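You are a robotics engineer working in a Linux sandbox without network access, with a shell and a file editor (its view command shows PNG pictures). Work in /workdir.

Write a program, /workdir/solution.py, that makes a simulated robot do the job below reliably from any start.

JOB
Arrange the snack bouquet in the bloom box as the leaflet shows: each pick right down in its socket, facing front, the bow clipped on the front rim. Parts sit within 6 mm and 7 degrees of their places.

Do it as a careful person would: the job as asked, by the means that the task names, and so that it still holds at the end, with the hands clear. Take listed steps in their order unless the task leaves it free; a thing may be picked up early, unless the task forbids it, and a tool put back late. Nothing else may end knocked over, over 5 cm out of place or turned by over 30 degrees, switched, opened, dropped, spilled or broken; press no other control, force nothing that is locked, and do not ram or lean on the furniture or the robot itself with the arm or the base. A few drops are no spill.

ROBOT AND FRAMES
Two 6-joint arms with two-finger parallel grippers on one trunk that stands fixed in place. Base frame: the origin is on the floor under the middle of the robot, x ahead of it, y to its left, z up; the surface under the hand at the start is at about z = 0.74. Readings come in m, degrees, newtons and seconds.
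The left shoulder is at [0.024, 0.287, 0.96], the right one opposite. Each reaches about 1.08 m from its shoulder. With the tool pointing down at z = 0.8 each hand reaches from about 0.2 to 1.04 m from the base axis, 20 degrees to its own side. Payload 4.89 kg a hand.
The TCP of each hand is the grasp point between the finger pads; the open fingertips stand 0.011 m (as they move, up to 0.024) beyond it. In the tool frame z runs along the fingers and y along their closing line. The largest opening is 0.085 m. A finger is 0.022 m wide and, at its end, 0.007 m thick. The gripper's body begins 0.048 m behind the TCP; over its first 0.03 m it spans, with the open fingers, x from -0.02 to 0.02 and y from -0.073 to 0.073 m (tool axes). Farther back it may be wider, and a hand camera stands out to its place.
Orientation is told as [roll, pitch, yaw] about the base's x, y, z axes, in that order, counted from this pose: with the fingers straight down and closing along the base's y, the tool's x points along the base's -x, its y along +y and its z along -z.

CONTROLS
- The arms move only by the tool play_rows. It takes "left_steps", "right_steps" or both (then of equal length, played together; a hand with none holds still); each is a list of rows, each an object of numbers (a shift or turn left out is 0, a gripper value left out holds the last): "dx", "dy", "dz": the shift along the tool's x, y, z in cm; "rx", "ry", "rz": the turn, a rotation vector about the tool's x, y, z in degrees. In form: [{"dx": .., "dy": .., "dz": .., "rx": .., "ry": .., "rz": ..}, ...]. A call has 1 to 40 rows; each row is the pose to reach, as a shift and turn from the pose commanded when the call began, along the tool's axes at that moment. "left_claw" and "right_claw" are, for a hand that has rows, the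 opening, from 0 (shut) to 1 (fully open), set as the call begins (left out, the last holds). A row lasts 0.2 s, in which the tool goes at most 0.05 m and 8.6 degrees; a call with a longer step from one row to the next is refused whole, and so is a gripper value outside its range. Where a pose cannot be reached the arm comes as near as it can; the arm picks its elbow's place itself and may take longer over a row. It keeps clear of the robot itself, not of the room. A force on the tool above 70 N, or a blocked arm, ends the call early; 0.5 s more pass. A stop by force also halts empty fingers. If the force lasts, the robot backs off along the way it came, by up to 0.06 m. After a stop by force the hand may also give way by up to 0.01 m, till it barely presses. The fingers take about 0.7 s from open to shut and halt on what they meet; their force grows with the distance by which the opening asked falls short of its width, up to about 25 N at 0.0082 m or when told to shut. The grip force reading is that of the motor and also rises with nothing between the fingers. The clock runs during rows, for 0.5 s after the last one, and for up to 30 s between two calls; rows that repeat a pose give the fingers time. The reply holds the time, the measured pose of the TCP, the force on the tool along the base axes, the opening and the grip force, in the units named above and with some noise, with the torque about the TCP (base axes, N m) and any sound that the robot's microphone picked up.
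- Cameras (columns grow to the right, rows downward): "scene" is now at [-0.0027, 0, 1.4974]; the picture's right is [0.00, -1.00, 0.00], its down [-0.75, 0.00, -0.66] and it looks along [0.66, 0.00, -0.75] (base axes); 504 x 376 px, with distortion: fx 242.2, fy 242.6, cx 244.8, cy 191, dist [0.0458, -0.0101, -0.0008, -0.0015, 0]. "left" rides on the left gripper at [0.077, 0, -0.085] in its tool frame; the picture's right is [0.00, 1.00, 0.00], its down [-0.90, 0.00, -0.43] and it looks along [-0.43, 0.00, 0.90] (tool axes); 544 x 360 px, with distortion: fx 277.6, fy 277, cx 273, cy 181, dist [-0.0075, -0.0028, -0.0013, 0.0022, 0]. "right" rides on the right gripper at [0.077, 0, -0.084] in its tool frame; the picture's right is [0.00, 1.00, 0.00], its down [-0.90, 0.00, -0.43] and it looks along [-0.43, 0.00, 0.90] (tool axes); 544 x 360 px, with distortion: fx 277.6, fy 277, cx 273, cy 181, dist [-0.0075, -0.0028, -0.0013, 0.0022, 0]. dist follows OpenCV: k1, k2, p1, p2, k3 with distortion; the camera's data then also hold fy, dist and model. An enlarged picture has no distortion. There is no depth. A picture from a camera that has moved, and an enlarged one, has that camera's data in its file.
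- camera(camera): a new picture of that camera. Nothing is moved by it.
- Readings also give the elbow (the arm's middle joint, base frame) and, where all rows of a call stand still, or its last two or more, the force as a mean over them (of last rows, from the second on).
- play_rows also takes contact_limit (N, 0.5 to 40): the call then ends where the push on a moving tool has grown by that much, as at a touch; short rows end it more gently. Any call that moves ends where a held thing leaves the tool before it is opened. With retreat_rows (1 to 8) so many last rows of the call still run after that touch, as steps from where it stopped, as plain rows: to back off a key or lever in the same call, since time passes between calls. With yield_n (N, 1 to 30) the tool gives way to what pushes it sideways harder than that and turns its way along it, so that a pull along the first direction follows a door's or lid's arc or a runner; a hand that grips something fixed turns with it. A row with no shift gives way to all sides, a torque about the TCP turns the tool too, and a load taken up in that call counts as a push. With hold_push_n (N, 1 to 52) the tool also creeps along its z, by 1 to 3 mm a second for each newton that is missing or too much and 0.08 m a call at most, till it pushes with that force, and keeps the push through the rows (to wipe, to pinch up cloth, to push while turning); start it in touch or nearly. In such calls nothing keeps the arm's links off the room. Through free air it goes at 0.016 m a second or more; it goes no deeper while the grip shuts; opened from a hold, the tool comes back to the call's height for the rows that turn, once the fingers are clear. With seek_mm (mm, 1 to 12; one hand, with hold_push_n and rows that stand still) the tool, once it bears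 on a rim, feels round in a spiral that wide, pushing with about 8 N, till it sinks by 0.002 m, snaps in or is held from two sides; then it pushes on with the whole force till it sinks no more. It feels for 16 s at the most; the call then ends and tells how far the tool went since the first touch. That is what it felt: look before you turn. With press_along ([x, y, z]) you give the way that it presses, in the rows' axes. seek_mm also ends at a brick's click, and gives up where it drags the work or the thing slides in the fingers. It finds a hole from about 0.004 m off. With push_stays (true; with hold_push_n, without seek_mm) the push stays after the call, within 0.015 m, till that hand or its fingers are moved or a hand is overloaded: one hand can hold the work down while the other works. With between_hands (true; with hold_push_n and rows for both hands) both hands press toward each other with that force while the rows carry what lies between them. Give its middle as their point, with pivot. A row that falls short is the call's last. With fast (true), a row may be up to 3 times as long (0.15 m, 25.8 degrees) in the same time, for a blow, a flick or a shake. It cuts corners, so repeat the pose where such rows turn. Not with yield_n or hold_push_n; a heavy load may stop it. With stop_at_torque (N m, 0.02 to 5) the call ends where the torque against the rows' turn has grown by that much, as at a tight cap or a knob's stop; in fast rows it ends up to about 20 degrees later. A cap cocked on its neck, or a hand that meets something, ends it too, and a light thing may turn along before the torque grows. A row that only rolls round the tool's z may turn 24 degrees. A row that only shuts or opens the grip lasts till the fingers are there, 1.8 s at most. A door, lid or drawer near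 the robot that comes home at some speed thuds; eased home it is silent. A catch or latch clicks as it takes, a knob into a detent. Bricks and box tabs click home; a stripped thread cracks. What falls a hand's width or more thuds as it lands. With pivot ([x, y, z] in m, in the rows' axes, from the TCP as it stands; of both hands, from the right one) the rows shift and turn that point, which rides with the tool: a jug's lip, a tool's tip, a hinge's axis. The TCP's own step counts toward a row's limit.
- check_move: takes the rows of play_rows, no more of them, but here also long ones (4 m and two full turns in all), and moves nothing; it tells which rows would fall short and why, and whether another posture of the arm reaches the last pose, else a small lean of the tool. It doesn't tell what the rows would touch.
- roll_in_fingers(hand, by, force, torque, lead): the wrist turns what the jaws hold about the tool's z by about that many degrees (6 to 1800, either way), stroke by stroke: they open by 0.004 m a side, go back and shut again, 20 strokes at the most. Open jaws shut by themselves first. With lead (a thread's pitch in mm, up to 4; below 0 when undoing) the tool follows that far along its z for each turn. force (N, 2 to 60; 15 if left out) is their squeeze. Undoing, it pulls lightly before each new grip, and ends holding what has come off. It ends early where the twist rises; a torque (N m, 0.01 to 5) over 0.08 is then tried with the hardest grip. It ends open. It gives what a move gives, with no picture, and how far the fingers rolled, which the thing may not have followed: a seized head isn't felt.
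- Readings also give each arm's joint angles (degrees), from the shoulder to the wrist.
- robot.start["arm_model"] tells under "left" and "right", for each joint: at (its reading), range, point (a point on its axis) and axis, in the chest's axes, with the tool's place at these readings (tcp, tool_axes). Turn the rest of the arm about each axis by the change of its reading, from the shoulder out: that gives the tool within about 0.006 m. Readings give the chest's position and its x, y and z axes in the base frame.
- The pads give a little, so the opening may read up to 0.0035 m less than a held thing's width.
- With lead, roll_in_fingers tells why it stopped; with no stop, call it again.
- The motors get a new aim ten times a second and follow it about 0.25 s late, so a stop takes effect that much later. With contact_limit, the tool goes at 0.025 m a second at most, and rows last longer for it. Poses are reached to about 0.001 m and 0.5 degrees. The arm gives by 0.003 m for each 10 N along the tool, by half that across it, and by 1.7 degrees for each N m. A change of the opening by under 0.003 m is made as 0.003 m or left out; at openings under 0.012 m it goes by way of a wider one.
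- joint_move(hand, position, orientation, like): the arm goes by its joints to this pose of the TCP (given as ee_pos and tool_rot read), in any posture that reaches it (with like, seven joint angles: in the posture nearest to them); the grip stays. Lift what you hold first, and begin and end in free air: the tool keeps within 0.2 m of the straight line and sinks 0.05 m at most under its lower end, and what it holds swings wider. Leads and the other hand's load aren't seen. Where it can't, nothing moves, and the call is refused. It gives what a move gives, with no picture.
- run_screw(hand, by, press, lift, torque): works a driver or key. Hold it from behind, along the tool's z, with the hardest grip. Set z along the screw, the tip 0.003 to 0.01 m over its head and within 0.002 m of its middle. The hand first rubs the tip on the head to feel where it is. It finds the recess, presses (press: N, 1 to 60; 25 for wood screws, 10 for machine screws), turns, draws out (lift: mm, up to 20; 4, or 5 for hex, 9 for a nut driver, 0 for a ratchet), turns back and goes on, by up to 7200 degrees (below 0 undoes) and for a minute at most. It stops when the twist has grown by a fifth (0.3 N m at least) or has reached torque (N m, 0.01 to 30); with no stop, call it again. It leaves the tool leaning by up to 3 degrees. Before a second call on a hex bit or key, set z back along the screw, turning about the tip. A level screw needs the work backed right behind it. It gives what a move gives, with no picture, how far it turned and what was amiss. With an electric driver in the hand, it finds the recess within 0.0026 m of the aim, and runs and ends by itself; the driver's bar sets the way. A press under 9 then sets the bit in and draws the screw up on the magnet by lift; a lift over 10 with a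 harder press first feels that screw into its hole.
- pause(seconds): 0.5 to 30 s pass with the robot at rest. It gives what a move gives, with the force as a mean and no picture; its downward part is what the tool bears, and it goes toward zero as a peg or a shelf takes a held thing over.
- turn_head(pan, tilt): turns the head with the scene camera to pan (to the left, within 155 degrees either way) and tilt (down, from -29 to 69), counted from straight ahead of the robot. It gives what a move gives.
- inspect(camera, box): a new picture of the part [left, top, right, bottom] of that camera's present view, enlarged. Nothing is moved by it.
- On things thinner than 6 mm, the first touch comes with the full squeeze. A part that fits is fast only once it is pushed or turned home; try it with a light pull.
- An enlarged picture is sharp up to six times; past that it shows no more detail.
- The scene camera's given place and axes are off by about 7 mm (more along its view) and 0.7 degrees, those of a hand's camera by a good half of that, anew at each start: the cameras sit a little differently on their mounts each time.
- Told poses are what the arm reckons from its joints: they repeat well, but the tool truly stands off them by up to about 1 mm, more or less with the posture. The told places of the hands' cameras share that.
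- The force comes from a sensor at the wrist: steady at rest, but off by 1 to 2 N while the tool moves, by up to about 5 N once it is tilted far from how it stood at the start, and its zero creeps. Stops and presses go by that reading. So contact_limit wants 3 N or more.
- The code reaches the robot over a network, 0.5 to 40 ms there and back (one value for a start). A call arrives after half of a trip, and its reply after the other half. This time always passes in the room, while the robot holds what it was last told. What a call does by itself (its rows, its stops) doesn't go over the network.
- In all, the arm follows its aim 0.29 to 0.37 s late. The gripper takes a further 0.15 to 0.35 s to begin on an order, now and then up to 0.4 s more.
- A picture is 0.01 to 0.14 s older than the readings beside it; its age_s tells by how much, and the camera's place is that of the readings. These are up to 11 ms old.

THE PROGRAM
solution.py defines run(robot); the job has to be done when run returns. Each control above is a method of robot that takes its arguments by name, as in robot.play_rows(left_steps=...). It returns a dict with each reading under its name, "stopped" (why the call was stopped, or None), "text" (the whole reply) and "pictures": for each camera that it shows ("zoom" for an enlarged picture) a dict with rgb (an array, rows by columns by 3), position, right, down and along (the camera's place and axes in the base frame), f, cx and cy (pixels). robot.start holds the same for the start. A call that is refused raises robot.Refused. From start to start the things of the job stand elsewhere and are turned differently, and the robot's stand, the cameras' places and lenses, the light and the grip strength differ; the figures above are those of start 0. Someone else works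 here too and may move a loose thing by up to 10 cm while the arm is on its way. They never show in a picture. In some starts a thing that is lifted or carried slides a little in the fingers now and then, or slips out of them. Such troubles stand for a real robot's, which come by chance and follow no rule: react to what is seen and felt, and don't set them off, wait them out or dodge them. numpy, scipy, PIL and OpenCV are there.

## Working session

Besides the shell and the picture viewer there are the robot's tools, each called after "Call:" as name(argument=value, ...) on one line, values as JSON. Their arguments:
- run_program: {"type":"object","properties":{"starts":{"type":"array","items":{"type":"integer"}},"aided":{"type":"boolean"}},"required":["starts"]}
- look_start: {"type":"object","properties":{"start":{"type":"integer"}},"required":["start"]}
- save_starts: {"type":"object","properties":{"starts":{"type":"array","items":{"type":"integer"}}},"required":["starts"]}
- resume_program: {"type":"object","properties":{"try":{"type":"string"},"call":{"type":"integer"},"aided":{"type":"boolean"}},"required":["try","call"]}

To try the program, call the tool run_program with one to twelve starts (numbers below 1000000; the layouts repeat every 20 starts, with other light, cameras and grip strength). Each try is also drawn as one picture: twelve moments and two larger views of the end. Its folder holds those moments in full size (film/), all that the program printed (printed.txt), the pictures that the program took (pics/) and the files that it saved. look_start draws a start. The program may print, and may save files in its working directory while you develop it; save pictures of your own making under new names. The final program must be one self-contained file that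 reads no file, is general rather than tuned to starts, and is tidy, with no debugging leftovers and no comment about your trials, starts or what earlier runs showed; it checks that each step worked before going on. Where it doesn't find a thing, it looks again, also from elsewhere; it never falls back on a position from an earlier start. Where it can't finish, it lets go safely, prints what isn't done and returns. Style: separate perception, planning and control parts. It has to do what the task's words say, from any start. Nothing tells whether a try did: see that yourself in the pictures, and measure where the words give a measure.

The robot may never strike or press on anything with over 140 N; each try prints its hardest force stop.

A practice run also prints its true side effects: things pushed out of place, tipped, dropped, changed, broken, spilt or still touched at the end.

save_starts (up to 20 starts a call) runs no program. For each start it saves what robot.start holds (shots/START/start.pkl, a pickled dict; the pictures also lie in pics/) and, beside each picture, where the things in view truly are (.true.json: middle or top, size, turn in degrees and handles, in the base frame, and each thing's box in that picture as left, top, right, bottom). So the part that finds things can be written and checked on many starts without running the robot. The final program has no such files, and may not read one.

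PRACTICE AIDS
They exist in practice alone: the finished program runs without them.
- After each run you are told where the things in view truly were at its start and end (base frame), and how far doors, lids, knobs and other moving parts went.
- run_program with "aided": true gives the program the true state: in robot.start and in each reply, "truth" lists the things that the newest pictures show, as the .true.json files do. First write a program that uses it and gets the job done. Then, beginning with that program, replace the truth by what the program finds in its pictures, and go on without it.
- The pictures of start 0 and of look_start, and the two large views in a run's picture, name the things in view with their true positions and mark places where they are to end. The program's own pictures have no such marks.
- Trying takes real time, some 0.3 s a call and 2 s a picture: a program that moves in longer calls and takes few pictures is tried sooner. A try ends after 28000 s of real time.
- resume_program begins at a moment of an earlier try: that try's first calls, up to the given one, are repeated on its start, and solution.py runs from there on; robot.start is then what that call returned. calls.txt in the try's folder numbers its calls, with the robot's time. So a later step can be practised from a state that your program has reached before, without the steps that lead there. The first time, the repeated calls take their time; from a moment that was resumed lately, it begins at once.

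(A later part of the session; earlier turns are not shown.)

```bash
cd /workdir && cat src/30_perception.py
```

```text
# ======================================================================================
# Perception
# ======================================================================================

# Each colour is one or more ranges: middle hue, its spread, least and most saturation, least brightness.
COLOURS = {
    "socket": [(203, 36, 0.16, 9, 0)], "stem": [(248, 22, 0.3, 9, 0)], "yellow": [(272, 12, 0.6, 9, 0)],
    "stick": [(287, 10, 0.25, 1.1, 0.15)], "wood": [(306, 15, 0.22, 1.0, 0.1)], "box": [(12, 34, 0.11, 0.6, 0.1)],
    "petal": [(27, 24, 0.35, 9, 0.1)], "note": [(35, 45, 0.07, 0.6, 0.2)], "clip": [(56, 20, 0.4, 9, 0)],
    "blue": [(147, 30, 0.25, 9, 0.1)], "wrapper": [(60, 45, 0.055, 9, 0.15), (200, 40, 0.07, 0.4, 0.4)],
    "holder": [(228, 50, 0.16, 9, 0)], "plain": [(0, 999, 0, 0.16, 0.35)], "any": [(0, 999, 0, 9, 0)],
}
LEVEL = np.array([1, 1, 0, 0, 0, 1.0])
RANDOM = np.random.default_rng(0)


def spread_of(distance, angle):
    return np.concatenate([np.broadcast_to(distance, 3), np.radians(np.broadcast_to(angle, 3))])


def ramp(value, zero, one):
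    return np.clip((value - zero) / (one - zero + 1e-9), 0, 1)


def sample(image, pixels):
    """The image at pixels (rows x columns x 2), and 0 outside it."""
    return np.concatenate([cv2.remap(image, part.astype(np.float32), None, cv2.INTER_LINEAR)
                           for part in np.array_split(pixels, 1 + len(pixels) // 30000)])


def white_of(rgb):
    """The colour that the brighter grey parts of a picture have, or None."""
    pixels = cv2.blur(rgb, (3, 3))[::3, ::3].reshape(-1, 3) + 8.0
    grey = pixels[(np.abs(np.log(pixels / pixels[:, 1:2])).max(1) < 0.22) & (pixels[:, 1] > 70) & (pixels.max(1) < 258)]
    if len(grey) < 0.1 * len(pixels):
        return None
    return np.median(grey[grey[:, 1] >= np.percentile(grey[:, 1], 40)], 0)


class Camera:
    """What is learnt about a camera: how it sits on its mount, and its colour cast."""

    def __init__(self):
        self.mount, self.casts = np.eye(4), []

    def balanced(self, rgb):
        white = white_of(rgb)
        if white is not None:
            self.casts.append(white / white[1])
        cast = np.median(self.casts, 0) if self.casts else np.ones(3)
        return ((rgb + 8.0) / cast / (190 if white is None else white[1])).astype(np.float32)


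class View:
    """An undistorted picture, with the camera's pose and the solids that may stand in its way."""

    def __init__(self, picture, camera, known, slack=0.4 * MM):
        axes = Rotation.from_matrix(np.column_stack([picture[k] for k in ("right", "down", "along")])).as_matrix()
        self.told, self.camera, self.known, self.slack = pose(picture["position"], axes), camera, known, slack
        self.f, self.centre = picture["f"], np.array([picture["cx"], picture["cy"]])
        self.image = cv2.GaussianBlur(camera.balanced(picture["rgb"]), (0, 0), 0.8)
        red, blue = (np.log(self.image[..., k] / self.image[..., 1]) for k in (0, 2))
        self.hue, self.saturation = np.degrees(np.arctan2(blue, red)), np.hypot(red, blue)
        self.maps = {}
        self.free = self.outside(known)

    @property
    def pose(self):
        return self.told @ self.camera.mount

    def pixels(self, local):
        """Where points of the camera's frame show."""
        return np.clip(self.f * local[..., :2] / np.maximum(local[..., 2:], 1e-4) + self.centre, -9e3, 9e3)

    def project(self, points):
        return self.pixels(apply(inv(self.pose), points))

    def outside(self, solids):
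        """A map that is 1 where none of the solids shows."""
        free = np.ones(self.hue.shape, np.float32)
        for corners in apply(inv(self.pose) @ solids.poses, CORNERS * solids.halves[:, None]):
            if corners[:, 2].min() > 0.004:
                cv2.fillConvexPoly(free, cv2.convexHull(np.round(self.pixels(corners)).astype(np.int32)), 0)
        return free

    def masked(self, solids):
        """This view, with the parts left out where the solids show."""
        view = copy.copy(self)
        view.free, view.maps = self.free * self.outside(solids), {}
        return view

    def colour(self, name):
        if name not in self.maps:
            self.maps[name] = np.max([
                ramp(np.abs((self.hue - hue + 180) % 360 - 180), spread, 0.55 * spread)
                * ramp(self.saturation, 0.8 * least - 1e-3, 1.2 * least) * ramp(self.saturation, 1.15 * most, 0.85 * most)
                * ramp(self.image.max(2), 0.8 * bright, 1.2 * bright)
                for hue, spread, least, most, bright in COLOURS[name]], 0).astype(np.float32)
        return self.maps[name]

    def evidence(self, name, blur):
        """Two channels, blurred by so many pixels: the colour where the view is free, and where it is free."""
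        key = name, int(np.ceil(blur))
        if key not in self.maps:
            self.maps[key] = cv2.GaussianBlur(np.dstack([self.colour(name) * self.free, self.free]), (0, 0), key[1])
        return self.maps[key]


def likeness(views, pattern, poses, blur):
    """From 0 to 1, how well the pictures show the pattern at each of the poses."""
    cameras = [(inv(view.pose) @ poses).astype(np.float32) for view in views]
    score = np.ones(len(poses))
    for name, wanted, points in pattern:
        total = 0
        for view, T in zip(views, cameras):
            image = view.evidence(name, blur * view.f / max(np.median(T[:, 2, 3]), 0.1))
            total = total + sample(image, view.pixels(apply(T, points))).sum(1)
        found, seen = total.T
        doubt = 0.1 * len(points) * len(views)
        score *= 0.03 + 0.97 * ((found if wanted else seen - found) + (0.1 if wanted else 0.7) * doubt) / (seen + doubt)
    return score


def search(views, pattern, guesses, spread, keep=24):
    """The best pose and its likeness: the best guesses are shaken, by less and less."""
    blur = spread[0] / 2
    scores = np.concatenate([likeness(views, pattern, part, blur)
                             for part in np.array_split(guesses, 1 + len(guesses) // 20000)])
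    best, middle = guesses[np.argsort(-scores)[:keep]], pose(np.concatenate([p for _, _, p in pattern]).mean(0))
    for scale in (1, 0.8, 0.6, 0.4, 0.25, 0.15):
        steps = RANDOM.normal(size=(len(best), 2400 // len(best), 6)) * spread * scale
        steps[:, 0] = 0
        tries = best[:, None] @ middle @ twist(steps) @ inv(middle)
        scores = likeness(views, pattern, tries.reshape(-1, 4, 4), blur * scale).reshape(tries.shape[:2])
        order = np.argsort(-scores.max(1))[:max(3, 2 * len(best) // 3)]
        best = tries[order, scores.argmax(1)[order]]
    return best[0], scores.max()


def edge_points(solids, step):
    """Points on the coloured cuboids' edges: place, direction, the normals of both faces, and the cuboid."""
    rows = []
    for index in np.flatnonzero(solids.colours != ""):
        T, half = solids.poses[index], solids.halves[index]
        for a, sign_b, sign_c in itertools.product(range(3), (-1, 1), (-1, 1)):
            b, c, n = (a + 1) % 3, (a + 2) % 3, int(np.clip(2 * half[a] / step, 1, 30))
            along, one, other = T[:3, a], sign_b * T[:3, b], sign_c * T[:3, c]
            rows += [(T[:3, 3] + half[b] * one + half[c] * other + t * half[a] * along, along, one, other, index)
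                     for t in (2 * np.arange(n) + 1) / n - 1]
    return [np.array(column) for column in zip(*rows)]


def outline(solids, edges, others, eye):
    """Those edge points that part their colour from another one, with the directions across the edge."""
    points, along, one, other, index = edges
    rays = points - eye
    turning = ((one * rays).sum(1) < 0) != ((other * rays).sum(1) < 0)
    across = unit(np.cross(along, rays))
    across *= np.sign((across * (one + other)).sum(1, keepdims=True))
    points, across, index = points[turning], across[turning], index[turning]
    inner, outer = solids.hits(eye, points - 0.1 * MM * across), solids.hits(eye, points + 1.2 * MM * across)
    ours = (inner.argmin(0) == index) & ((solids.colours[outer.argmin(0)] != solids.colours[index])
                                         | np.isinf(outer.min(0)))
    points, across, index = points[ours], across[ours], index[ours]
    seen = ~others.hide(eye, points)
    return points[seen], across[seen], solids.colours[index[seen]]


def match_edges(view, local, across, colours, reach):
    """For outline points in the camera's frame: the edge's normal and its offset in pixels (nan if there is none)."""
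    pixels = view.pixels(local)
    normals = unit(view.pixels(local + 1e-4 * across) - pixels)
    span = int(np.ceil(2 * reach)) + 8
    t = np.arange(-span, span + 1) / 2
    lines = pixels[:, None] + normals[:, None] * t[:, None]
    colour = np.zeros(lines.shape[:2])
    for name in set(colours):
        colour[colours == name] = sample(view.colour(name), lines[colours == name])
    profile = sample(view.image, lines)
    slope = np.linalg.norm(profile[:, 2:] - profile[:, :-2], axis=2)
    before, here, after = slope[:, 6:-8], slope[:, 7:-7], slope[:, 8:-6]
    n = here.shape[1]
    contrast = np.max([colour[:, k:k + n] for k in (3, 5)], 0) - np.mean([colour[:, k:k + n] for k in (14, 16)], 0)
    peak = (here >= before) & (here > after) & (contrast > 0.3) & (here > 0.008)
    score = peak * contrast * np.sqrt(here) * np.exp(-0.7 * (t[8:-8] / reach) ** 2)
    at = np.arange(len(local)), score.argmax(1)
    offset = t[8:-8][at[1]] + 0.25 * (before - after)[at] / np.minimum((before + after - 2 * here)[at], -1e-9)
    return normals, np.where(score[at] > 0, offset, np.nan)


@dataclass
class Fit:
    pose: np.ndarray
    mount: np.ndarray    # correction of the camera's mount
    share: float         # of the visible outline that the pictures bear out
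    count: int           # of the points that they bear out
    doubt: np.ndarray    # standard deviations of the pose


def fit(views, solids, guess, spread, reach, mount_spread=np.zeros(6), step=3 * MM):
    """Lay the solids' outline on the pictures' edges, looking for them within reach of the guess."""
    edges = edge_points(solids, step)
    sigma = np.concatenate([spread, mount_spread, np.repeat([view.slack for view in views], 3)])
    state = np.zeros(len(sigma))
    for width in np.geomspace(reach, 0.6 * MM, 7):
        T, normal, gradient = guess @ twist(sigma[:6] * state[:6]), np.eye(len(sigma)), -state
        visible = count = 0
        for k, view in enumerate(views):
            own = slice(12 + 3 * k, 15 + 3 * k)
            camera = inv(T) @ view.pose @ twist(sigma[6:12] * state[6:12]) @ pose(sigma[own] * state[own])
            points, across, colours = outline(solids, edges, view.known.at(inv(T)), camera[:3, 3])
            local = apply(inv(camera), points)
            pixels = view.pixels(local)
            inside = ((pixels > 6) & (pixels < np.array(view.hue.shape[::-1]) - 7)).all(1)
            if not inside.any():
                continue
            points, local, colours = points[inside], local[inside], colours[inside]
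            window = np.clip(width * view.f / np.median(local[:, 2]), 1.5, 40)
            normals, offset = match_edges(view, local, across[inside] @ camera[:3, :3], colours, 1.5 * window)
            pull = np.column_stack([normals, -(normals * local[:, :2]).sum(1) / local[:, 2]]) * view.f / local[:, 2:]
            turned = pull @ camera[:3, :3].T
            J = np.zeros((len(points), len(sigma)))
            J[:, :12], J[:, own] = np.hstack([turned, np.cross(points, turned), -pull, -np.cross(local, pull)]), -pull
            J *= sigma
            weight = np.nan_to_num(1 / (1 + (offset / window) ** 2) ** 2) / max(1.0, window / 3) ** 2
            normal += J.T @ (weight[:, None] * J)
            gradient = gradient + J.T @ (weight * np.nan_to_num(offset))
            visible, count = visible + len(points), count + int((np.abs(offset) < window).sum())
        state = state + np.linalg.solve(normal, gradient)
    doubt = sigma[:6] * np.sqrt(np.diag(np.linalg.inv(normal))[:6])
    return Fit(guess @ twist(sigma[:6] * state[:6]), twist(sigma[6:12] * state[6:12]), count / max(visible, 1), count, doubt)


def on_table(xs, ys, heights=(0,)):
    return np.array(list(itertools.product(xs, ys, TABLE + np.asarray(heights))))


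def around(place, radius, step, heights=(0,)):
    offsets = np.arange(-radius, radius + step / 2, step)
    return on_table(place[0] + offsets, place[1] + offsets, heights)


def placed(points, turns=np.eye(4)[None]):
    """Each of the poses in turns, shifted to each of the points."""
    T = np.repeat(turns[None], len(points), 0)
    T[..., :3, 3] += points[:, None]
    return T.reshape(-1, 4, 4)


def likeliest(views, pattern, points, blur, count):
    """The points at which a pattern that does not depend on the turn suits best."""
    return points[np.argsort(-likeness(views, pattern, placed(points), blur))[:count]]


def find_stand(views, model, load, places, headings=range(0, 360, 6)):
    """The pose and likeness of the box or a rack, with the given load, near one of the places."""
    pattern = model.pattern + [(part.model.face, True, apply(part.local, part.model.head)) for part in load
                               if part.model.face in ("clip", "yellow")][:2]
    name, _, points = model.pattern[0]
    circle = apply(turn("z", np.arange(0, 360, 30)), spots((45, 70), 0, points[:, 2].mean() / MM)).reshape(-1, 3)
    guesses = placed(likeliest(views, [(name, True, circle)], places, 0.015, 1500), turn("z", headings))
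    return search(views, pattern, guesses, spread_of(0.007, 4) * LEVEL, keep=40)


def find_lying(views, kind, place, radius):
    """The pose and likeness of a pick that lies near the place, face up or face down."""
    thin = [(kind.colour, True, spots(0, 0, 0)), (kind.colour, False, ring(10, 10, 0)[::2])]
    points = likeliest(views, thin, around(place, radius, 0.003, np.arange(0.002, 0.085, 0.006)), 0.002, 600)
    results = []
    for side, pattern in zip((-90, 90), kind.lying):
        turns = turn("z", np.arange(0, 360, 8))[:, None] @ turn("x", side + np.arange(-32, 33, 16)) @ shift(z=-kind.bare / 2)
        results.append(search(views, pattern, placed(points, turns.reshape(-1, 4, 4)), spread_of(0.003, (6, 3, 0))))
    return max(results, key=lambda result: result[1])


def levelled(T):
    """A lying pick's pose without the roll, which pictures of its thin stick leave in doubt."""
    roll = np.degrees(np.arctan(-T[2, 0] / T[2, 1]))
    return T @ turn("z", roll)


def find_slid(views, part):
    """The fit of a part that may have slid along its own z."""
    spread = spread_of((0.0007, 0.0004, 0.002), 1)
    return max((fit(views, part.model.solids, part.pose @ shift(z=z), spread, 0.002, step=MM)
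                for z in np.arange(-0.003, 0.016, 0.003)), key=lambda found: found.count)


def find_held(views, part, tool, gap):
    """The fit of a part in the fingers, where it may have slid between the pads. The last view is the hand's own."""
    pads = tool @ shift(z=fingertip(gap) - 0.012)
    slides = RANDOM.normal(size=(6000, 6)) * spread_of((0.008, 0.0015, 0.008), (1.5, 12, 0.5)) * RANDOM.random((6000, 1))
    searched, _ = search(views[:-1], part.model.pattern, pads @ twist(slides) @ inv(pads) @ part.pose,
                         spread_of(0.002, (1.5, 3, 0)))
    solids, spread = squeezed(part.model, gap), spread_of(0.003, (4, 4, 1))
    rough = max((fit(views, solids, guess, spread, 0.003, step=MM)
                 for guess in (searched, part.pose, shift(z=-0.005) @ part.pose)), key=lambda found: found.count)
    return fit(views, solids, rough.pose, spread, 0.0015, step=MM)


def squeezed(kind, gap):
    """A part's solids in the grip: a daisy is pressed flat."""
    solids = kind.solids.at(np.eye(4)).grown(0)
    if kind in (PINK_DAISY, WHITE_DAISY) and abs(gap - kind.thickness) < 0.003:
        solids.poses[:, 1, 3] *= 0.5
        solids.halves[:, 1] *= 0.5
    return solids


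def presence(views, part, screen):
    """How much of what should show of a part does show in the best of the views, from 0 to 1."""
    name, points = part.model.sign
    points, shares = apply(part.pose, points), []
    for view in views:
        pixels = view.project(points)
        seen = ((pixels > 0) & (pixels < view.hue.shape[::-1])).all(1) & ~(view.known + screen).hide(view.pose[:3, 3], points)
        if seen.sum() >= 4:
            shares.append(sample(cv2.dilate(view.colour(name), np.ones((5, 5))), pixels[None])[0, seen].mean())
    return max(shares, default=1.0)


def surface_points(views):
    """Points of whatever has a texture, in the first view's frame, from pictures taken a little apart."""
    def detail(view):
        grey = np.log(view.image.mean(2))
        return grey - cv2.GaussianBlur(grey, (0, 0), 3)

    def lens(view):
        return np.array([[view.f, 0, view.centre[0]], [0, view.f, view.centre[1]], [0, 0, 1]])

    first, details = views[0], [detail(view) for view in views]
    nearness = np.linspace(1 / 1.1, 1 / 0.22, 110)
    costs = np.zeros((len(nearness),) + first.hue.shape, np.float32)
    for view, image in zip(views[1:], details[1:]):
        T = inv(view.pose) @ first.pose
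        for cost, w in zip(costs, nearness):
            H = lens(view) @ (T[:3, :3] + np.outer(T[:3, 3], (0, 0, w))) @ inv(lens(first))
            seen = cv2.warpPerspective(image, H, image.shape[::-1], flags=cv2.INTER_LINEAR | cv2.WARP_INVERSE_MAP)
            cost += cv2.blur((seen - details[0]) ** 2, (9, 9)) / (len(views) - 1)
    best, least, energy = costs.argmin(0), costs.min(0), cv2.blur(details[0] ** 2, (9, 9))
    costs[np.abs(np.arange(len(nearness))[:, None, None] - best) < 6] = np.inf
    sure = ((least < 0.3 * energy) & (costs.min(0) > 2.5 * least) & (best > 0) & (details[0] ** 2 > 0.5 * energy)
            & (energy > 0.02 ** 2) & (cv2.erode(first.free, np.ones((15, 15))) > 0))
    rows, columns = np.nonzero(sure)
    return np.column_stack([columns, rows, np.ones(len(rows))]) @ inv(lens(first)).T / nearness[best[sure], None]


def columns_under(points, cell=0.02):
    """Upright cuboids from the table up to the points, where enough of these lie together."""
    cells, index = np.unique(np.floor(points[:, :2] / cell), axis=0, return_inverse=True)
    columns = []
    for k in range(len(cells)):
        members = points[index.ravel() == k]
        if len(members) >= 10:
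            low, high = np.percentile(members[:, :2], (5, 95), axis=0)
            top = np.sort(members[:, 2])[-6]
            columns.append(Solids(shift(*(low + high) / 2, (TABLE + top) / 2), (*(high - low) / 2, (top - TABLE) / 2), [""]))
    return join(columns).grown(0.004)


def bare_places(views):
    """Places on the table near the robot with nothing round them, the barest first."""
    patch = apply(turn("z", np.arange(0, 360, 20)), spots((25, 55, 85, 110), 0, 0)).reshape(-1, 3)
    points = on_table(np.arange(0.3, 0.62, 0.04), np.arange(-0.24, 0.25, 0.04))
    score = likeness(views, [("plain", True, patch)], placed(points), 0.005)
    return points[np.argsort(0.3 * np.linalg.norm(points[:, :2] - (0.42, 0), axis=1) - score)[:12]]
```

```bash
cd /workdir && sed -n 1,320p src/50_control.py
```

```text
# ======================================================================================
# Control
# ======================================================================================

ROW_KEYS = "dx", "dy", "dz", "rx", "ry", "rz"
TOUCH, FIRM = 4.0, 35.0  # newtons
EMPTY = 0.3 * MM  # shut fingers with nothing between them read less
TRIES = 8
NUDGES = np.array([(0, 0), (0, 0), (0, 1.5), (0, -1.5), (1.5, 0), (-1.5, 0)]) * MM


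class Moved(Trouble):
    """The box or a rack is not where it was."""

    def __init__(self, stand):
        super().__init__(f"the {stand.model.name} is not where it was")
        self.stand = stand


class Eye(Camera):
    """A camera of the robot."""

    def __init__(self, robot, name):
        super().__init__()
        self.robot, self.name = robot, name
        picture = robot.start["pictures"][name]
        self.f, self.centre = picture["f"], np.array([picture["cx"], picture["cy"]])
        self.size = np.array(picture["rgb"].shape[1::-1])
        self.balanced(picture["rgb"])

    def view(self, directions, known, slack=0.4 * MM):
        """An enlarged picture that takes in the directions, which are given in the camera's frame."""
        pixels = np.clip(self.f * directions[:, :2] / np.maximum(directions[:, 2:], 0.01) + self.centre, 0, self.size)
        size = self.size * np.clip((np.ptp(pixels, axis=0) / self.size).max(), 0.2, 1)
        corner = np.clip((pixels.min(0) + pixels.max(0) - size) / 2, 0, self.size - size)
        reply = self.robot.inspect(camera=self.name, box=[int(round(v)) for v in (*corner, *corner + size)])
        return View(reply["pictures"]["zoom"], self, known, slack)


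class Hand:
    """One arm with its gripper and camera."""

    def __init__(self, robot, side):
        self.robot, self.side, self.arm, self.eye = robot, side, Arm(side), Eye(robot, side)
        self.home, self.trail = shift(0.4, 0.62 * self.arm.sign, 1.12) @ DOWN, []
        self.read(robot.start)

    def read(self, reply):
        axes = Rotation.from_euler("xyz", reply[f"{self.side}_tool_rot"], degrees=True).as_matrix()
        self.pose = pose(reply[f"{self.side}_ee_pos"], axes) @ DOWN
        self.gap = reply[f"{self.side}_finger_gap"]

    def solids(self, tool=None, gap=None):
        tool = self.pose if tool is None else tool
        links = self.arm.links.at(self.arm.frames(np.nan_to_num(self.arm.joints(tool)))[:4])
        return links + gripper(self.gap if gap is None else gap).at(tool)

    def view(self, points, margin, known, slack=0.4 * MM):
        local = apply(inv(self.pose @ CAMERA @ self.eye.mount), points)
        return self.eye.view((local[:, None] + CORNERS * (margin, margin, 0)).reshape(-1, 3), known, slack)

    def play(self, tools, **options):
        """Go through the tool poses, a row for each; True if a touch has ended the move."""
        for start in range(0, len(tools), 39):
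            steps = untwist(inv(self.pose) @ tools[start:start + 39]) * np.repeat((100, 180 / np.pi), 3)
            rows = [dict(zip(ROW_KEYS, step)) for step in steps.tolist()]
            try:
                reply = self.robot.play_rows(**{f"{self.side}_steps": rows + rows[-1:]}, **options)
            except self.robot.Refused as refusal:
                raise Trouble(str(refusal)) from refusal
            self.read(reply)
            why = reply["stopped"]
            if why and "as much as was asked" in why:
                return True
            if why:
                raise Trouble(why)
        return False

    def fingers(self, gap):
        self.play(np.repeat(self.pose[None], 3, 0), **{f"{self.side}_claw": min(gap / FULL_GAP, 1.0)})

    def is_empty(self):
        self.fingers(0)
        return self.gap < EMPTY

    def swing(self, q, pace):
        """Go straight in the joints, easing off and on."""
        start = self.arm.joints(self.pose)
        self.trail.append(start)
        tools = self.arm.tool(np.linspace(start, q, 41))
        length, angle = apart(tools[:-1], tools[1:])
        rows = 40 * max(length.max() / 0.042, angle.max() / 7.6) / pace
        calls = int(rows // 35) + 1
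        speeds = np.convolve(np.ones(int(rows / calls) + 1), np.ones(3))
        for call in range(calls):
            self.play(self.arm.tool(start + np.outer(call + speeds.cumsum() / speeds.sum(), q - start) / calls))

    def line(self, tool):
        self.play(between(self.pose, tool))

    def feel(self, tool, step, force=TOUCH):
        """Go straight and slowly; True if a touch has ended the move."""
        return self.play(between(self.pose, tool, step), contact_limit=force)

    def force(self):
        reply = self.robot.pause(seconds=1.5)
        self.read(reply)
        return np.array(reply[f"{self.side}_contact_force"])

    def settle(self, tool):
        """Take out what is left of the error at a pose."""
        for _ in range(2):
            distance, angle = apart(self.pose, tool)
            if distance > 0.3 * MM or angle > 0.12:
                self.line(tool)


class Job:
    def __init__(self, robot):
        self.robot, self.head = robot, Eye(robot, "scene")
        self.hands = [Hand(robot, "left"), Hand(robot, "right")]
        self.world = World(self.hands)
        self.surfaces = []

    # ---- moving ----

    def move(self, hand, tool, first=True):
        """Take the hand to a pose, round all that is known; the other hand makes way if it has to."""
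        world, other = self.world, self.world.other(hand)
        route = plan_route(world, hand, tool, [(0.15, 120), (0.1, 300)])
        if route is None and first and not world.load(other):
            with contextlib.suppress(Trouble):
                self.move(other, other.home, first=False)
        if route is None:
            route = plan_route(world, hand, tool, [(0.1, 300), (0.05, 400), (0.0, 400)])
        if route is None:
            raise Trouble(f"no free way for the {hand.side} hand")
        for q in route[1:]:
            hand.swing(q, 0.8 if world.load(hand) else 1.0)
        if apart(hand.pose, tool)[0] > 0.005:
            raise Trouble(f"the {hand.side} hand did not get where it was sent")

    def rest(self, hand):
        if apart(hand.pose, hand.home)[0] > 0.01:
            self.move(hand, hand.home)

    def arms(self):
        return join(hand.solids() for hand in self.hands).grown(0.0015)

    def nearest_hand(self, place):
        free = [hand for hand in self.hands if not self.world.load(hand)]
        return min(free, key=lambda hand: np.linalg.norm(hand.arm.base[:2, 3] - place[:2]))

    # ---- looking ----

    def look_round(self, hand, points, margin, known, count, tilts, distances, screen=Solids()):
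        """Pictures of the points from several sides, past the screen and what is known to stand round them."""
        world = self.world
        if not world.load(world.other(hand)):
            self.rest(world.other(hand))
        if hand.gap < 0.08:
            hand.fingers(FULL_GAP)
        views = []
        for tool in viewpoints(world.carrier(hand), points, known + screen + world.clutter, count, tilts, distances):
            self.move(hand, tool)
            views.append(hand.view(points, margin, known + self.arms()))
        if len(views) < 2:
            raise Trouble("no place to look from")
        return views

    def overview(self, pan, tilt):
        self.robot.turn_head(pan=pan, tilt=tilt)
        return self.head.view(CORNERS[1::2] * (0.6, 0.4, 1), self.arms())

    def find_stands(self):
        """Where the box and the racks stand, roughly."""
        world, places = self.world, on_table(np.arange(0.3, 1.1, 0.008), np.arange(-0.7, 0.7, 0.008))
        stands = [Thing(BOX, np.eye(4))] + [Thing(model, np.eye(4)) for model, _ in RACKS]
        parts = [Thing(kind, seat, rack) for rack, (_, seats) in zip(stands[1:], RACKS) for kind, seat in seats]
        wanted = list(stands)
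        for pan, tilt in ((0, 50), (22, 50), (-22, 50), (0, 40), (0, 62)):
            view = self.overview(pan, tilt)
            if not len(world.bare):
                world.bare = bare_places([view])
            for stand in list(wanted):
                stand.local, score = find_stand([view], stand.model, [p for p in parts if p.carrier is stand], places)
                if score > 0.1:
                    wanted.remove(stand)
            if not wanted:
                world.box, world.racks, world.parts = stands[0], stands[1:], parts
                return
        raise Trouble(f"the {wanted[0].model.name} is not to be seen")

    def scan(self, rack):
        """Three pictures a little apart, for what else stands round the rack and the box."""
        hand, behind = self.nearest_hand(rack.pose[:3, 3]), rack.pose[:3, 1]
        target = (rack.pose + self.world.box.pose)[:3, 3] / 2 + 0.1 * behind + 0.12 * UP
        heading = np.degrees(np.arctan2(behind[1], behind[0]))
        tools = sights(target, heading + np.array([0, -20, 20]), (45, 35), (0.5, 0.56))
        tools = tools[:, None] @ CAMERA @ placed(np.array([(0, 0, 0), (0.04, 0, 0), (0, -0.04, 0)])) @ inv(CAMERA)
        cost = self.world.carrier(hand).strain(tools, 0.02, 0.04) + 0.1 * np.arange(len(tools))
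        views = []
        for tool in tools[cost.argmin()]:
            self.move(hand, tool)
            views.append(hand.eye.view(CORNERS[1::2], self.arms()))
        self.surfaces.append((views[0], surface_points(views)))
        self.rest(hand)

    def map_clutter(self, tolerance):
        points = np.concatenate([apply(view.pose, local) for view, local in self.surfaces])
        points = points[points[:, 2] > TABLE + 0.035]
        self.world.clutter = columns_under(points[self.world.things(*self.hands).distance(points) > tolerance])

    def calibrate(self, hand):
        """How the hand's camera sits on its mount, and where the box stands, from all round the box."""
        box = self.world.box
        for _ in range(2):
            views = self.look_round(hand, apply(box.pose, ring(95, 56, 60)), 0.03,
                                    self.world.things(box, *self.hands), 6, (10, 25, 40), (0.24, 0.3, 0.36))
            guess, _ = find_stand(views, BOX, [], around(box.pose[:3, 3], 0.12, 0.008))
            found = fit(views, BOX.solids, guess, spread_of(0.01, 3) * LEVEL, 0.008, spread_of(0.005, 0.4))
            box.local = found.pose
            if found.share > 0.55:
                hand.eye.mount = hand.eye.mount @ found.mount
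                return
        raise Trouble("the box does not look as it should")

    def examine(self, rack):
        """Where a rack stands, from close by."""
        points = apply(rack.pose, ring(83, 110, 30))
        views = self.look_round(self.nearest_hand(rack.pose[:3, 3]), points, 0.1, Solids(), 3, (25, 40), (0.36, 0.42))
        self.locate(rack, views, 0.04)

    def search_for(self, stand, views, radius):
        heading = np.degrees(np.arctan2(stand.pose[1, 0], stand.pose[0, 0]))
        return find_stand(views, stand.model, self.world.load(stand), around(stand.pose[:3, 3], radius, 0.008),
                          heading + np.arange(-48, 49, 4))

    def locate(self, stand, views, radius):
        """Set the pose of the box or a rack from pictures; with a radius, it is first searched for that far."""
        guess = self.search_for(stand, views, radius)[0] if radius else stand.pose
        solids = stand.model.solids + self.world.cargo(stand).grown(0.002).blank()
        found = fit(views, solids, guess, spread_of(0.003, 1) * LEVEL, 0.004 if radius else 0.002)
        if found.share < 0.4 or found.count < 25:
            raise Moved(stand)
        stand.local = found.pose

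    def lose(self, part):
        self.world.missing.append((part.model, apply(part.pose, (0, 0, 0))))
        self.world.parts.remove(part)

    def spot(self, views, kind, place, radius, *without):
        """The pose of a pick that the pictures show lying near the place, or None."""
        world = self.world
        alike = join(part.solids() for part in world.parts if part not in without) + world.things().only("socket", "holder")
        found, score = find_lying([view.masked(alike.grown(0.002)) for view in views], kind, place, radius)
        return found if score > 0.15 else None

    def survey(self):
        for hand in self.hands:
            self.rest(hand)
        self.find_stands()
        self.surfaces = []
        for rack in self.world.racks:
            self.scan(rack)
        self.map_clutter(0.04)
        for hand in self.hands:
            self.calibrate(hand)
        for rack in self.world.racks:
            self.examine(rack)
        self.map_clutter(0.02)

    def find_again(self, stand):
        """Find the box or a rack after it has been moved."""
        for hand in self.hands:
            self.park(hand)
        place = stand.pose[:3, 3]
        view = self.overview(float(np.degrees(np.arctan2(place[1], place[0]))), 50)
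        found, score = self.search_for(stand, [view], 0.15)
        if score > 0.03:
            stand.local = found
        hand = self.nearest_hand(place)
        self.locate(stand, self.look_round(hand, stand.solids().corners(), 0.06, Solids(), 3, (15, 30), (0.42, 0.5)), 0.1)

    def watch(self, hand, stand):
        """Set the pose of the box or a rack from where the hand is."""
        known = self.world.things(stand, *self.hands) + self.arms() + self.world.cargo(hand).at(hand.pose).grown(0.003)
        self.locate(stand, [hand.view(stand.solids().corners(), 0.01, known)], 0)

    def hover(self, hand, tool, stand):
        """Go high over a tool pose, and see from there that the box or the rack is in its place."""
        self.rest(self.world.other(hand))
        self.move(hand, above(self.world, hand, tool, stand))
        self.watch(hand, stand)

    def hunt(self, kind):
        """Look for a missing pick, where it was last and then all over the table; True if it is found."""
        world = self.world
        entries = [k for k, (model, _) in enumerate(world.missing) if model is kind]
        if not entries or kind is BOW:
            return False
        last = [np.array([*world.missing[k][1][:2], TABLE]) for k in entries]
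        others = sorted(on_table((0.36, 0.56, 0.76), (-0.4, -0.2, 0, 0.2, 0.4)), key=lambda p: np.linalg.norm(p - last[-1]))
        for place in last[::-1] + others:
            with contextlib.suppress(Trouble):
                views = self.look_round(self.nearest_hand(place), place + ring(70, 70, 5), 0.1, Solids(), 3,
                                        (15, 30, 45), (0.34, 0.42), world.things(*self.hands))
                found = self.spot(views, kind, place, 0.17)
                if found is not None:
                    del world.missing[entries[np.argmin([np.linalg.norm(p - found[:3, 3]) for p in last])]]
                    world.parts.append(Thing(kind, found))
                    tops = world.clutter.poses[:, :3, 3] + world.clutter.halves * UP
                    world.clutter = world.clutter[world.parts[-1].solids().distance(tops) > 0.02]
                    return True
        print(f"the {kind.name} is nowhere to be seen")
        return False

    def study(self, part):
```

```bash
cd /workdir && sed -n 321,620p src/50_control.py
```

```text
        """Set the pose of a lying pick from close by."""
        kind, world = part.model, self.world
        points = apply(part.pose, np.vstack([kind.foot, kind.head]))
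        middle = apply(part.pose, (0, 0, kind.bare / 2))
        views = self.look_round(self.nearest_hand(middle), points, 0.025, Solids(), 3, (20, 35, 50), (0.24, 0.3, 0.36),
                                world.things(part, *self.hands))
        guess = self.spot(views, kind, middle, 0.03, part)
        found = guess is not None and fit(views, kind.solids, guess, spread_of(0.003, (4, 4, 3)), 0.003, step=MM)
        if not found or found.share < 0.3:
            self.lose(part)
            raise Trouble(f"the {kind.name} is not where it lay")
        part.local = levelled(found.pose)

    def gauge(self, hand, part):
        """Measure how the part sits in the fingers, with the cameras of both hands."""
        helper, kind = self.world.other(hand), part.model
        points, views = apply(part.pose, np.vstack([kind.foot, kind.head])), []
        for tool in gauge_views(self.world, hand, kind, hand.pose, part.pose):
            self.move(helper, tool)
            views.append(helper.view(points, 0.02, self.arms(), MM))
        if len(views) < 2:
            raise Trouble(f"no room to look at the {kind.name} in the hand")
        found = find_held(views + [hand.view(points, 0.02, self.arms())], part, hand.pose, hand.gap)
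        if found.share < 0.4:
            raise Trouble(f"the {kind.name} is not to be seen in the hand")
        part.local = inv(hand.pose) @ found.pose

    def height(self, hand, part, seat):
        """How far a part is still from the bottom of its seat, as the hand's camera sees it."""
        view = hand.view(apply(part.pose, np.vstack([part.model.foot, part.model.head])), 0.025, self.arms())
        found = find_slid([view], part)
        if found.share > 0.4:
            part.local = part.local @ shift(z=(inv(part.pose) @ found.pose)[2, 3])
        return (inv(self.world.box.pose @ seat) @ part.pose)[2, 3]

    def audit(self):
        """Look at the box from several sides, and strike off what does not stand in it."""
        world, box = self.world, self.world.box
        views = self.look_round(self.nearest_hand(box.pose[:3, 3]), apply(box.pose, ring(95, 56, 80)), 0.03,
                                world.things(box, *self.hands), 4, (35, 50), (0.32, 0.4))
        self.locate(box, views, 0)
        screen = world.things(*self.hands)
        for part in world.load(box):
            if presence(views, part, screen) < 0.45:
                self.lose(part)

    # ---- handling ----

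    def grasp(self, hand, part, grip, width):
        """From a little way off, close the fingers on a part; at its very end they may touch what it lies on."""
        goal = part.pose @ grip
        if hand.feel(goal, 2 * MM):
            if apart(hand.pose, goal)[0] > 0.006:
                raise Trouble(f"the fingers met something on their way to the {part.model.name}")
            hand.line(hand.pose @ shift(z=fingertip(hand.gap) - fingertip(width)))
        hand.fingers(0)
        if not max(width - 0.008, EMPTY) < hand.gap < width + 0.006:
            raise Trouble(f"the fingers did not close on the {part.model.name}")
        part.pass_to(hand)

    def take(self, hand, part, grip):
        """Draw a part out of its rack."""
        rack, kind = part.carrier, part.model
        hand.fingers(FULL_GAP)
        self.hover(hand, backed_off(part.pose @ grip, UP, LIFT), rack)
        hand.fingers(kind.opening)
        self.move(hand, backed_off(part.pose @ grip, UP, LIFT))
        try:
            self.grasp(hand, part, grip, kind.thickness)
        except Trouble:
            gone = hand.gap < EMPTY
            self.withdraw(hand, kind.opening, UP)
            self.move(hand, above(self.world, hand, hand.pose, rack))
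            hand.fingers(FULL_GAP)
            self.watch(hand, rack)
            if gone:
                self.lose(part)
            raise
        hand.feel(pose(UP * LIFT) @ hand.pose, 4 * MM, 12)

    def pick_up(self, part, seat):
        """Pinch a lying pick and lift it."""
        world = self.world
        self.study(part)
        hand, pinch, width, opening = plan_rescue(world, part, seat)
        self.rest(world.other(hand))
        hand.fingers(opening)
        self.move(hand, backed_off(part.pose @ pinch, UP, LIFT))
        view = hand.view(apply(part.pose, part.model.foot), 0.04, self.arms())
        if presence([view], part, world.things(*self.hands)) < 0.2:
            raise Trouble(f"the {part.model.name} is not where it lay")
        try:
            self.grasp(hand, part, pinch, width)
        except Trouble:
            self.withdraw(hand, opening, UP)
            raise
        hand.feel(backed_off(hand.pose, UP, LIFT), 3 * MM, 12)

    def hand_over(self, giver, part, seat):
        """Give a pinched pick to the other hand, which takes it by its head."""
        world, kind, taker = self.world, part.model, self.world.other(giver)
        grips, costs = box_grips(world, taker, part, seat)
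        _, place = plan_meeting(world, giver, kind, inv(part.local), grips, costs)
        if place is None:
            raise Trouble(f"no room to pass the {kind.name} from hand to hand")
        self.move(giver, place @ inv(part.local))
        self.gauge(giver, part)
        cost, grip = plan_taking(world, giver, kind, giver.pose, part.pose, grips, costs)
        if np.isinf(cost):
            raise Trouble(f"the {kind.name} has slid too far in the fingers")
        taker.fingers(kind.opening)
        self.move(taker, backed_off(part.pose @ grip, part.pose[:3, 2], LIFT))
        try:
            self.grasp(taker, part, grip, kind.thickness)
        except Trouble:
            self.withdraw(taker, kind.opening, part.pose[:3, 2])
            raise
        self.withdraw(giver, giver.gap + 0.02, -giver.pose[:3, 2])
        self.rest(giver)

    def push_in(self, hand, part, tool):
        """Push a pick from just over its socket right down; False if it stops short, or finds nothing that holds it."""
        axis, halfway = part.pose[:3, 2], part.model.way_in[2][2, 3]

        def left():
            return (hand.pose - tool(0))[:3, 3] @ axis

        free = hand.force() @ axis
        if hand.feel(tool(halfway), MM, 10) and left() > halfway + 0.005:
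            return False
        held = hand.force() @ axis - free > 1 or part.misses > 0
        for force, within in ((9, 0.0015), (16, 0.008), (28, 0.008)):
            hand.feel(tool(-0.009), MM, force)
            if left() < within:
                return held
        return False

    def clip_on(self, hand, part, seat, tool):
        """Push the bow down on the rim; False if the clip stands on the rim and does not take it."""
        hand.feel(tool(part.model.way_in[2][2, 3]), MM, FIRM)
        if self.height(hand, part, seat) > 0.014:
            return False
        hand.feel(tool(-0.007), MM, FIRM)
        return True

    def press_down(self, hand, part, seat):
        """Where the bow has slid in the fingers short of its place, press it home with the shut fingertips."""
        for _ in range(3):
            if self.height(hand, part, seat) < 0.0025:
                return
            start = hand.pose
            hand.line(pose(UP * 0.015) @ start)
            hand.fingers(0)
            hand.feel(pose(UP * -0.03) @ start, MM, FIRM)
            hand.line(pose(UP * 0.015) @ start)
            hand.fingers(part.model.opening)
            hand.line(start)

    def set_in(self, hand, part, seat):
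        """Take the held part to its seat and let it go there."""
        world, kind, box = self.world, part.model, self.world.box
        clear, over, _ = (shift(*NUDGES[part.misses % len(NUDGES)]) @ T for T in kind.way_in)

        def tool(offset):
            return box.pose @ seat @ offset @ inv(part.local)

        def lowered(height):
            return tool(shift(*over[:2, 3], height))

        self.move(hand, plan_station(world, hand, part, tool(clear)))
        self.gauge(hand, part)
        self.hover(hand, tool(clear), box)
        self.move(hand, tool(clear))
        self.watch(hand, box)
        hand.feel(tool(over), 2 * MM)
        hand.settle(tool(over))
        if not (self.clip_on(hand, part, seat, lowered) if kind is BOW else self.push_in(hand, part, lowered)):
            part.misses += 1
            hand.feel(tool(over), 2 * MM, 30)
            hand.feel(tool(clear), 2 * MM, 10)
            raise Trouble(f"the {kind.name} did not go into its seat")
        part.carrier, part.local = box, seat
        self.withdraw(hand, kind.opening, part.pose[:3, 2])
        if kind is BOW:
            self.press_down(hand, part, seat)

    def withdraw(self, hand, opening, up):
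        """Open the fingers and draw them back."""
        hand.fingers(opening)
        hand.feel(backed_off(hand.pose, up, LIFT), 4 * MM, 6)

    def park(self, hand):
        """Take a hand out of the way; one that holds a part stays over the table."""
        if self.world.load(hand):
            place = self.world.bare[0] + (0, 0.1 * hand.arm.sign, hand.pose[2, 3] - TABLE)
            self.move(hand, above(self.world, hand, pose(place, hand.pose[:3, :3]), self.world.racks[1]))
        else:
            self.rest(hand)

    def lay_down(self, hand, part):
        """Lower a held part onto bare table and let it go."""
        tool = plan_station(self.world, hand, part, hand.pose)
        self.move(hand, tool)
        lowest = (part.solids() + gripper(hand.gap).at(tool)).corners()[:, 2].min()
        hand.feel(pose(UP * (TABLE - lowest)) @ tool, 2 * MM)
        self.lose(part)
        self.withdraw(hand, FULL_GAP, UP)

    # ---- the job ----

    def held(self):
        return [part for hand in self.hands for part in self.world.load(hand)]

    def attempt(self, action, *arguments):
        """Whether an action went through. After a trouble, it is made sure of what is held and where things stand."""
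        try:
            action(*arguments)
            return True
        except Trouble as trouble:
            print(f"Trouble: {trouble}.")
            moved = trouble.stand if isinstance(trouble, Moved) else None
        with contextlib.suppress(Trouble):
            dropped = [part for part in self.held() if part.carrier.is_empty()]
            for part in dropped:
                self.lose(part)
            if moved:
                self.find_again(moved)
            for part in dropped:
                self.hunt(part.model)
        return False

    def fetch(self, kind, seat, choice):
        """Get a part of the kind into a hand, from its rack or from where it lies."""
        plans = sorted(((*plan_fetch(self.world, part, seat), part) for part in self.world.racked(kind)), key=lambda p: p[0])
        plans = [plan for plan in plans[:1] if np.isfinite(plan[0])] + [(0, None, None, p) for p in self.world.lying(kind)]
        if not plans:
            raise Trouble(f"no grip takes the {kind.name} to its place")
        _, hand, grip, part = plans[choice % len(plans)]
        if hand:
            self.take(hand, part, grip)
        else:
            self.pick_up(part, seat)

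    def fill(self, kind, seat, choice):
        """Fill one seat, going on from where things stand."""
        if not self.held():
            self.fetch(kind, seat, choice)
        part, = self.held()
        if kind is not BOW and abs(part.local[1, 0]) > 0.7:
            self.hand_over(part.carrier, part, seat)
        self.set_in(part.carrier, part, seat)

    def empty_seats(self, step):
        box = self.world.box
        filled = [part.local for part in self.world.load(box)] if box else []
        return [(kind, seat) for kind, seat in step if not any(apart(seat, local)[0] < 0.005 for local in filled)]

    def let_go(self):
        for _ in range(3):
            for part in self.held():
                self.attempt(self.lay_down, part.carrier, part)

    def work_on(self, step, searching):
        """Fill a step's empty seats; picks that are not at hand are searched for, or else left for later."""
        for kind, seat in self.empty_seats(step):
            for choice in range(TRIES):
                if not (self.world.waiting(kind) or (searching and self.hunt(kind))):
                    break
                if self.attempt(self.fill, kind, seat, choice) or not self.empty_seats([(kind, seat)]):
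                    break
            self.let_go()

    def arrange(self):
        if not any(self.attempt(self.survey) for _ in range(3)):
            return
        for step in LEAFLET:
            self.work_on(step, searching=False)
            for _ in range(2):
                self.work_on(step, searching=True)
                any(self.attempt(self.audit) for _ in range(3))
                if not self.empty_seats(step):
                    break

    def finish(self):
        """Leave the hands empty and clear, and tell what is not done."""
        self.let_go()
        for hand in self.hands:
            self.attempt(self.rest, hand)
        for number, step in enumerate(LEAFLET, 1):
            for kind, _ in self.empty_seats(step):
                print(f"Not done: a {kind.name} of step {number} is not in its place.")


def run(robot):
    job = Job(robot)
    try:
        job.arrange()
    finally:
        job.finish()
```

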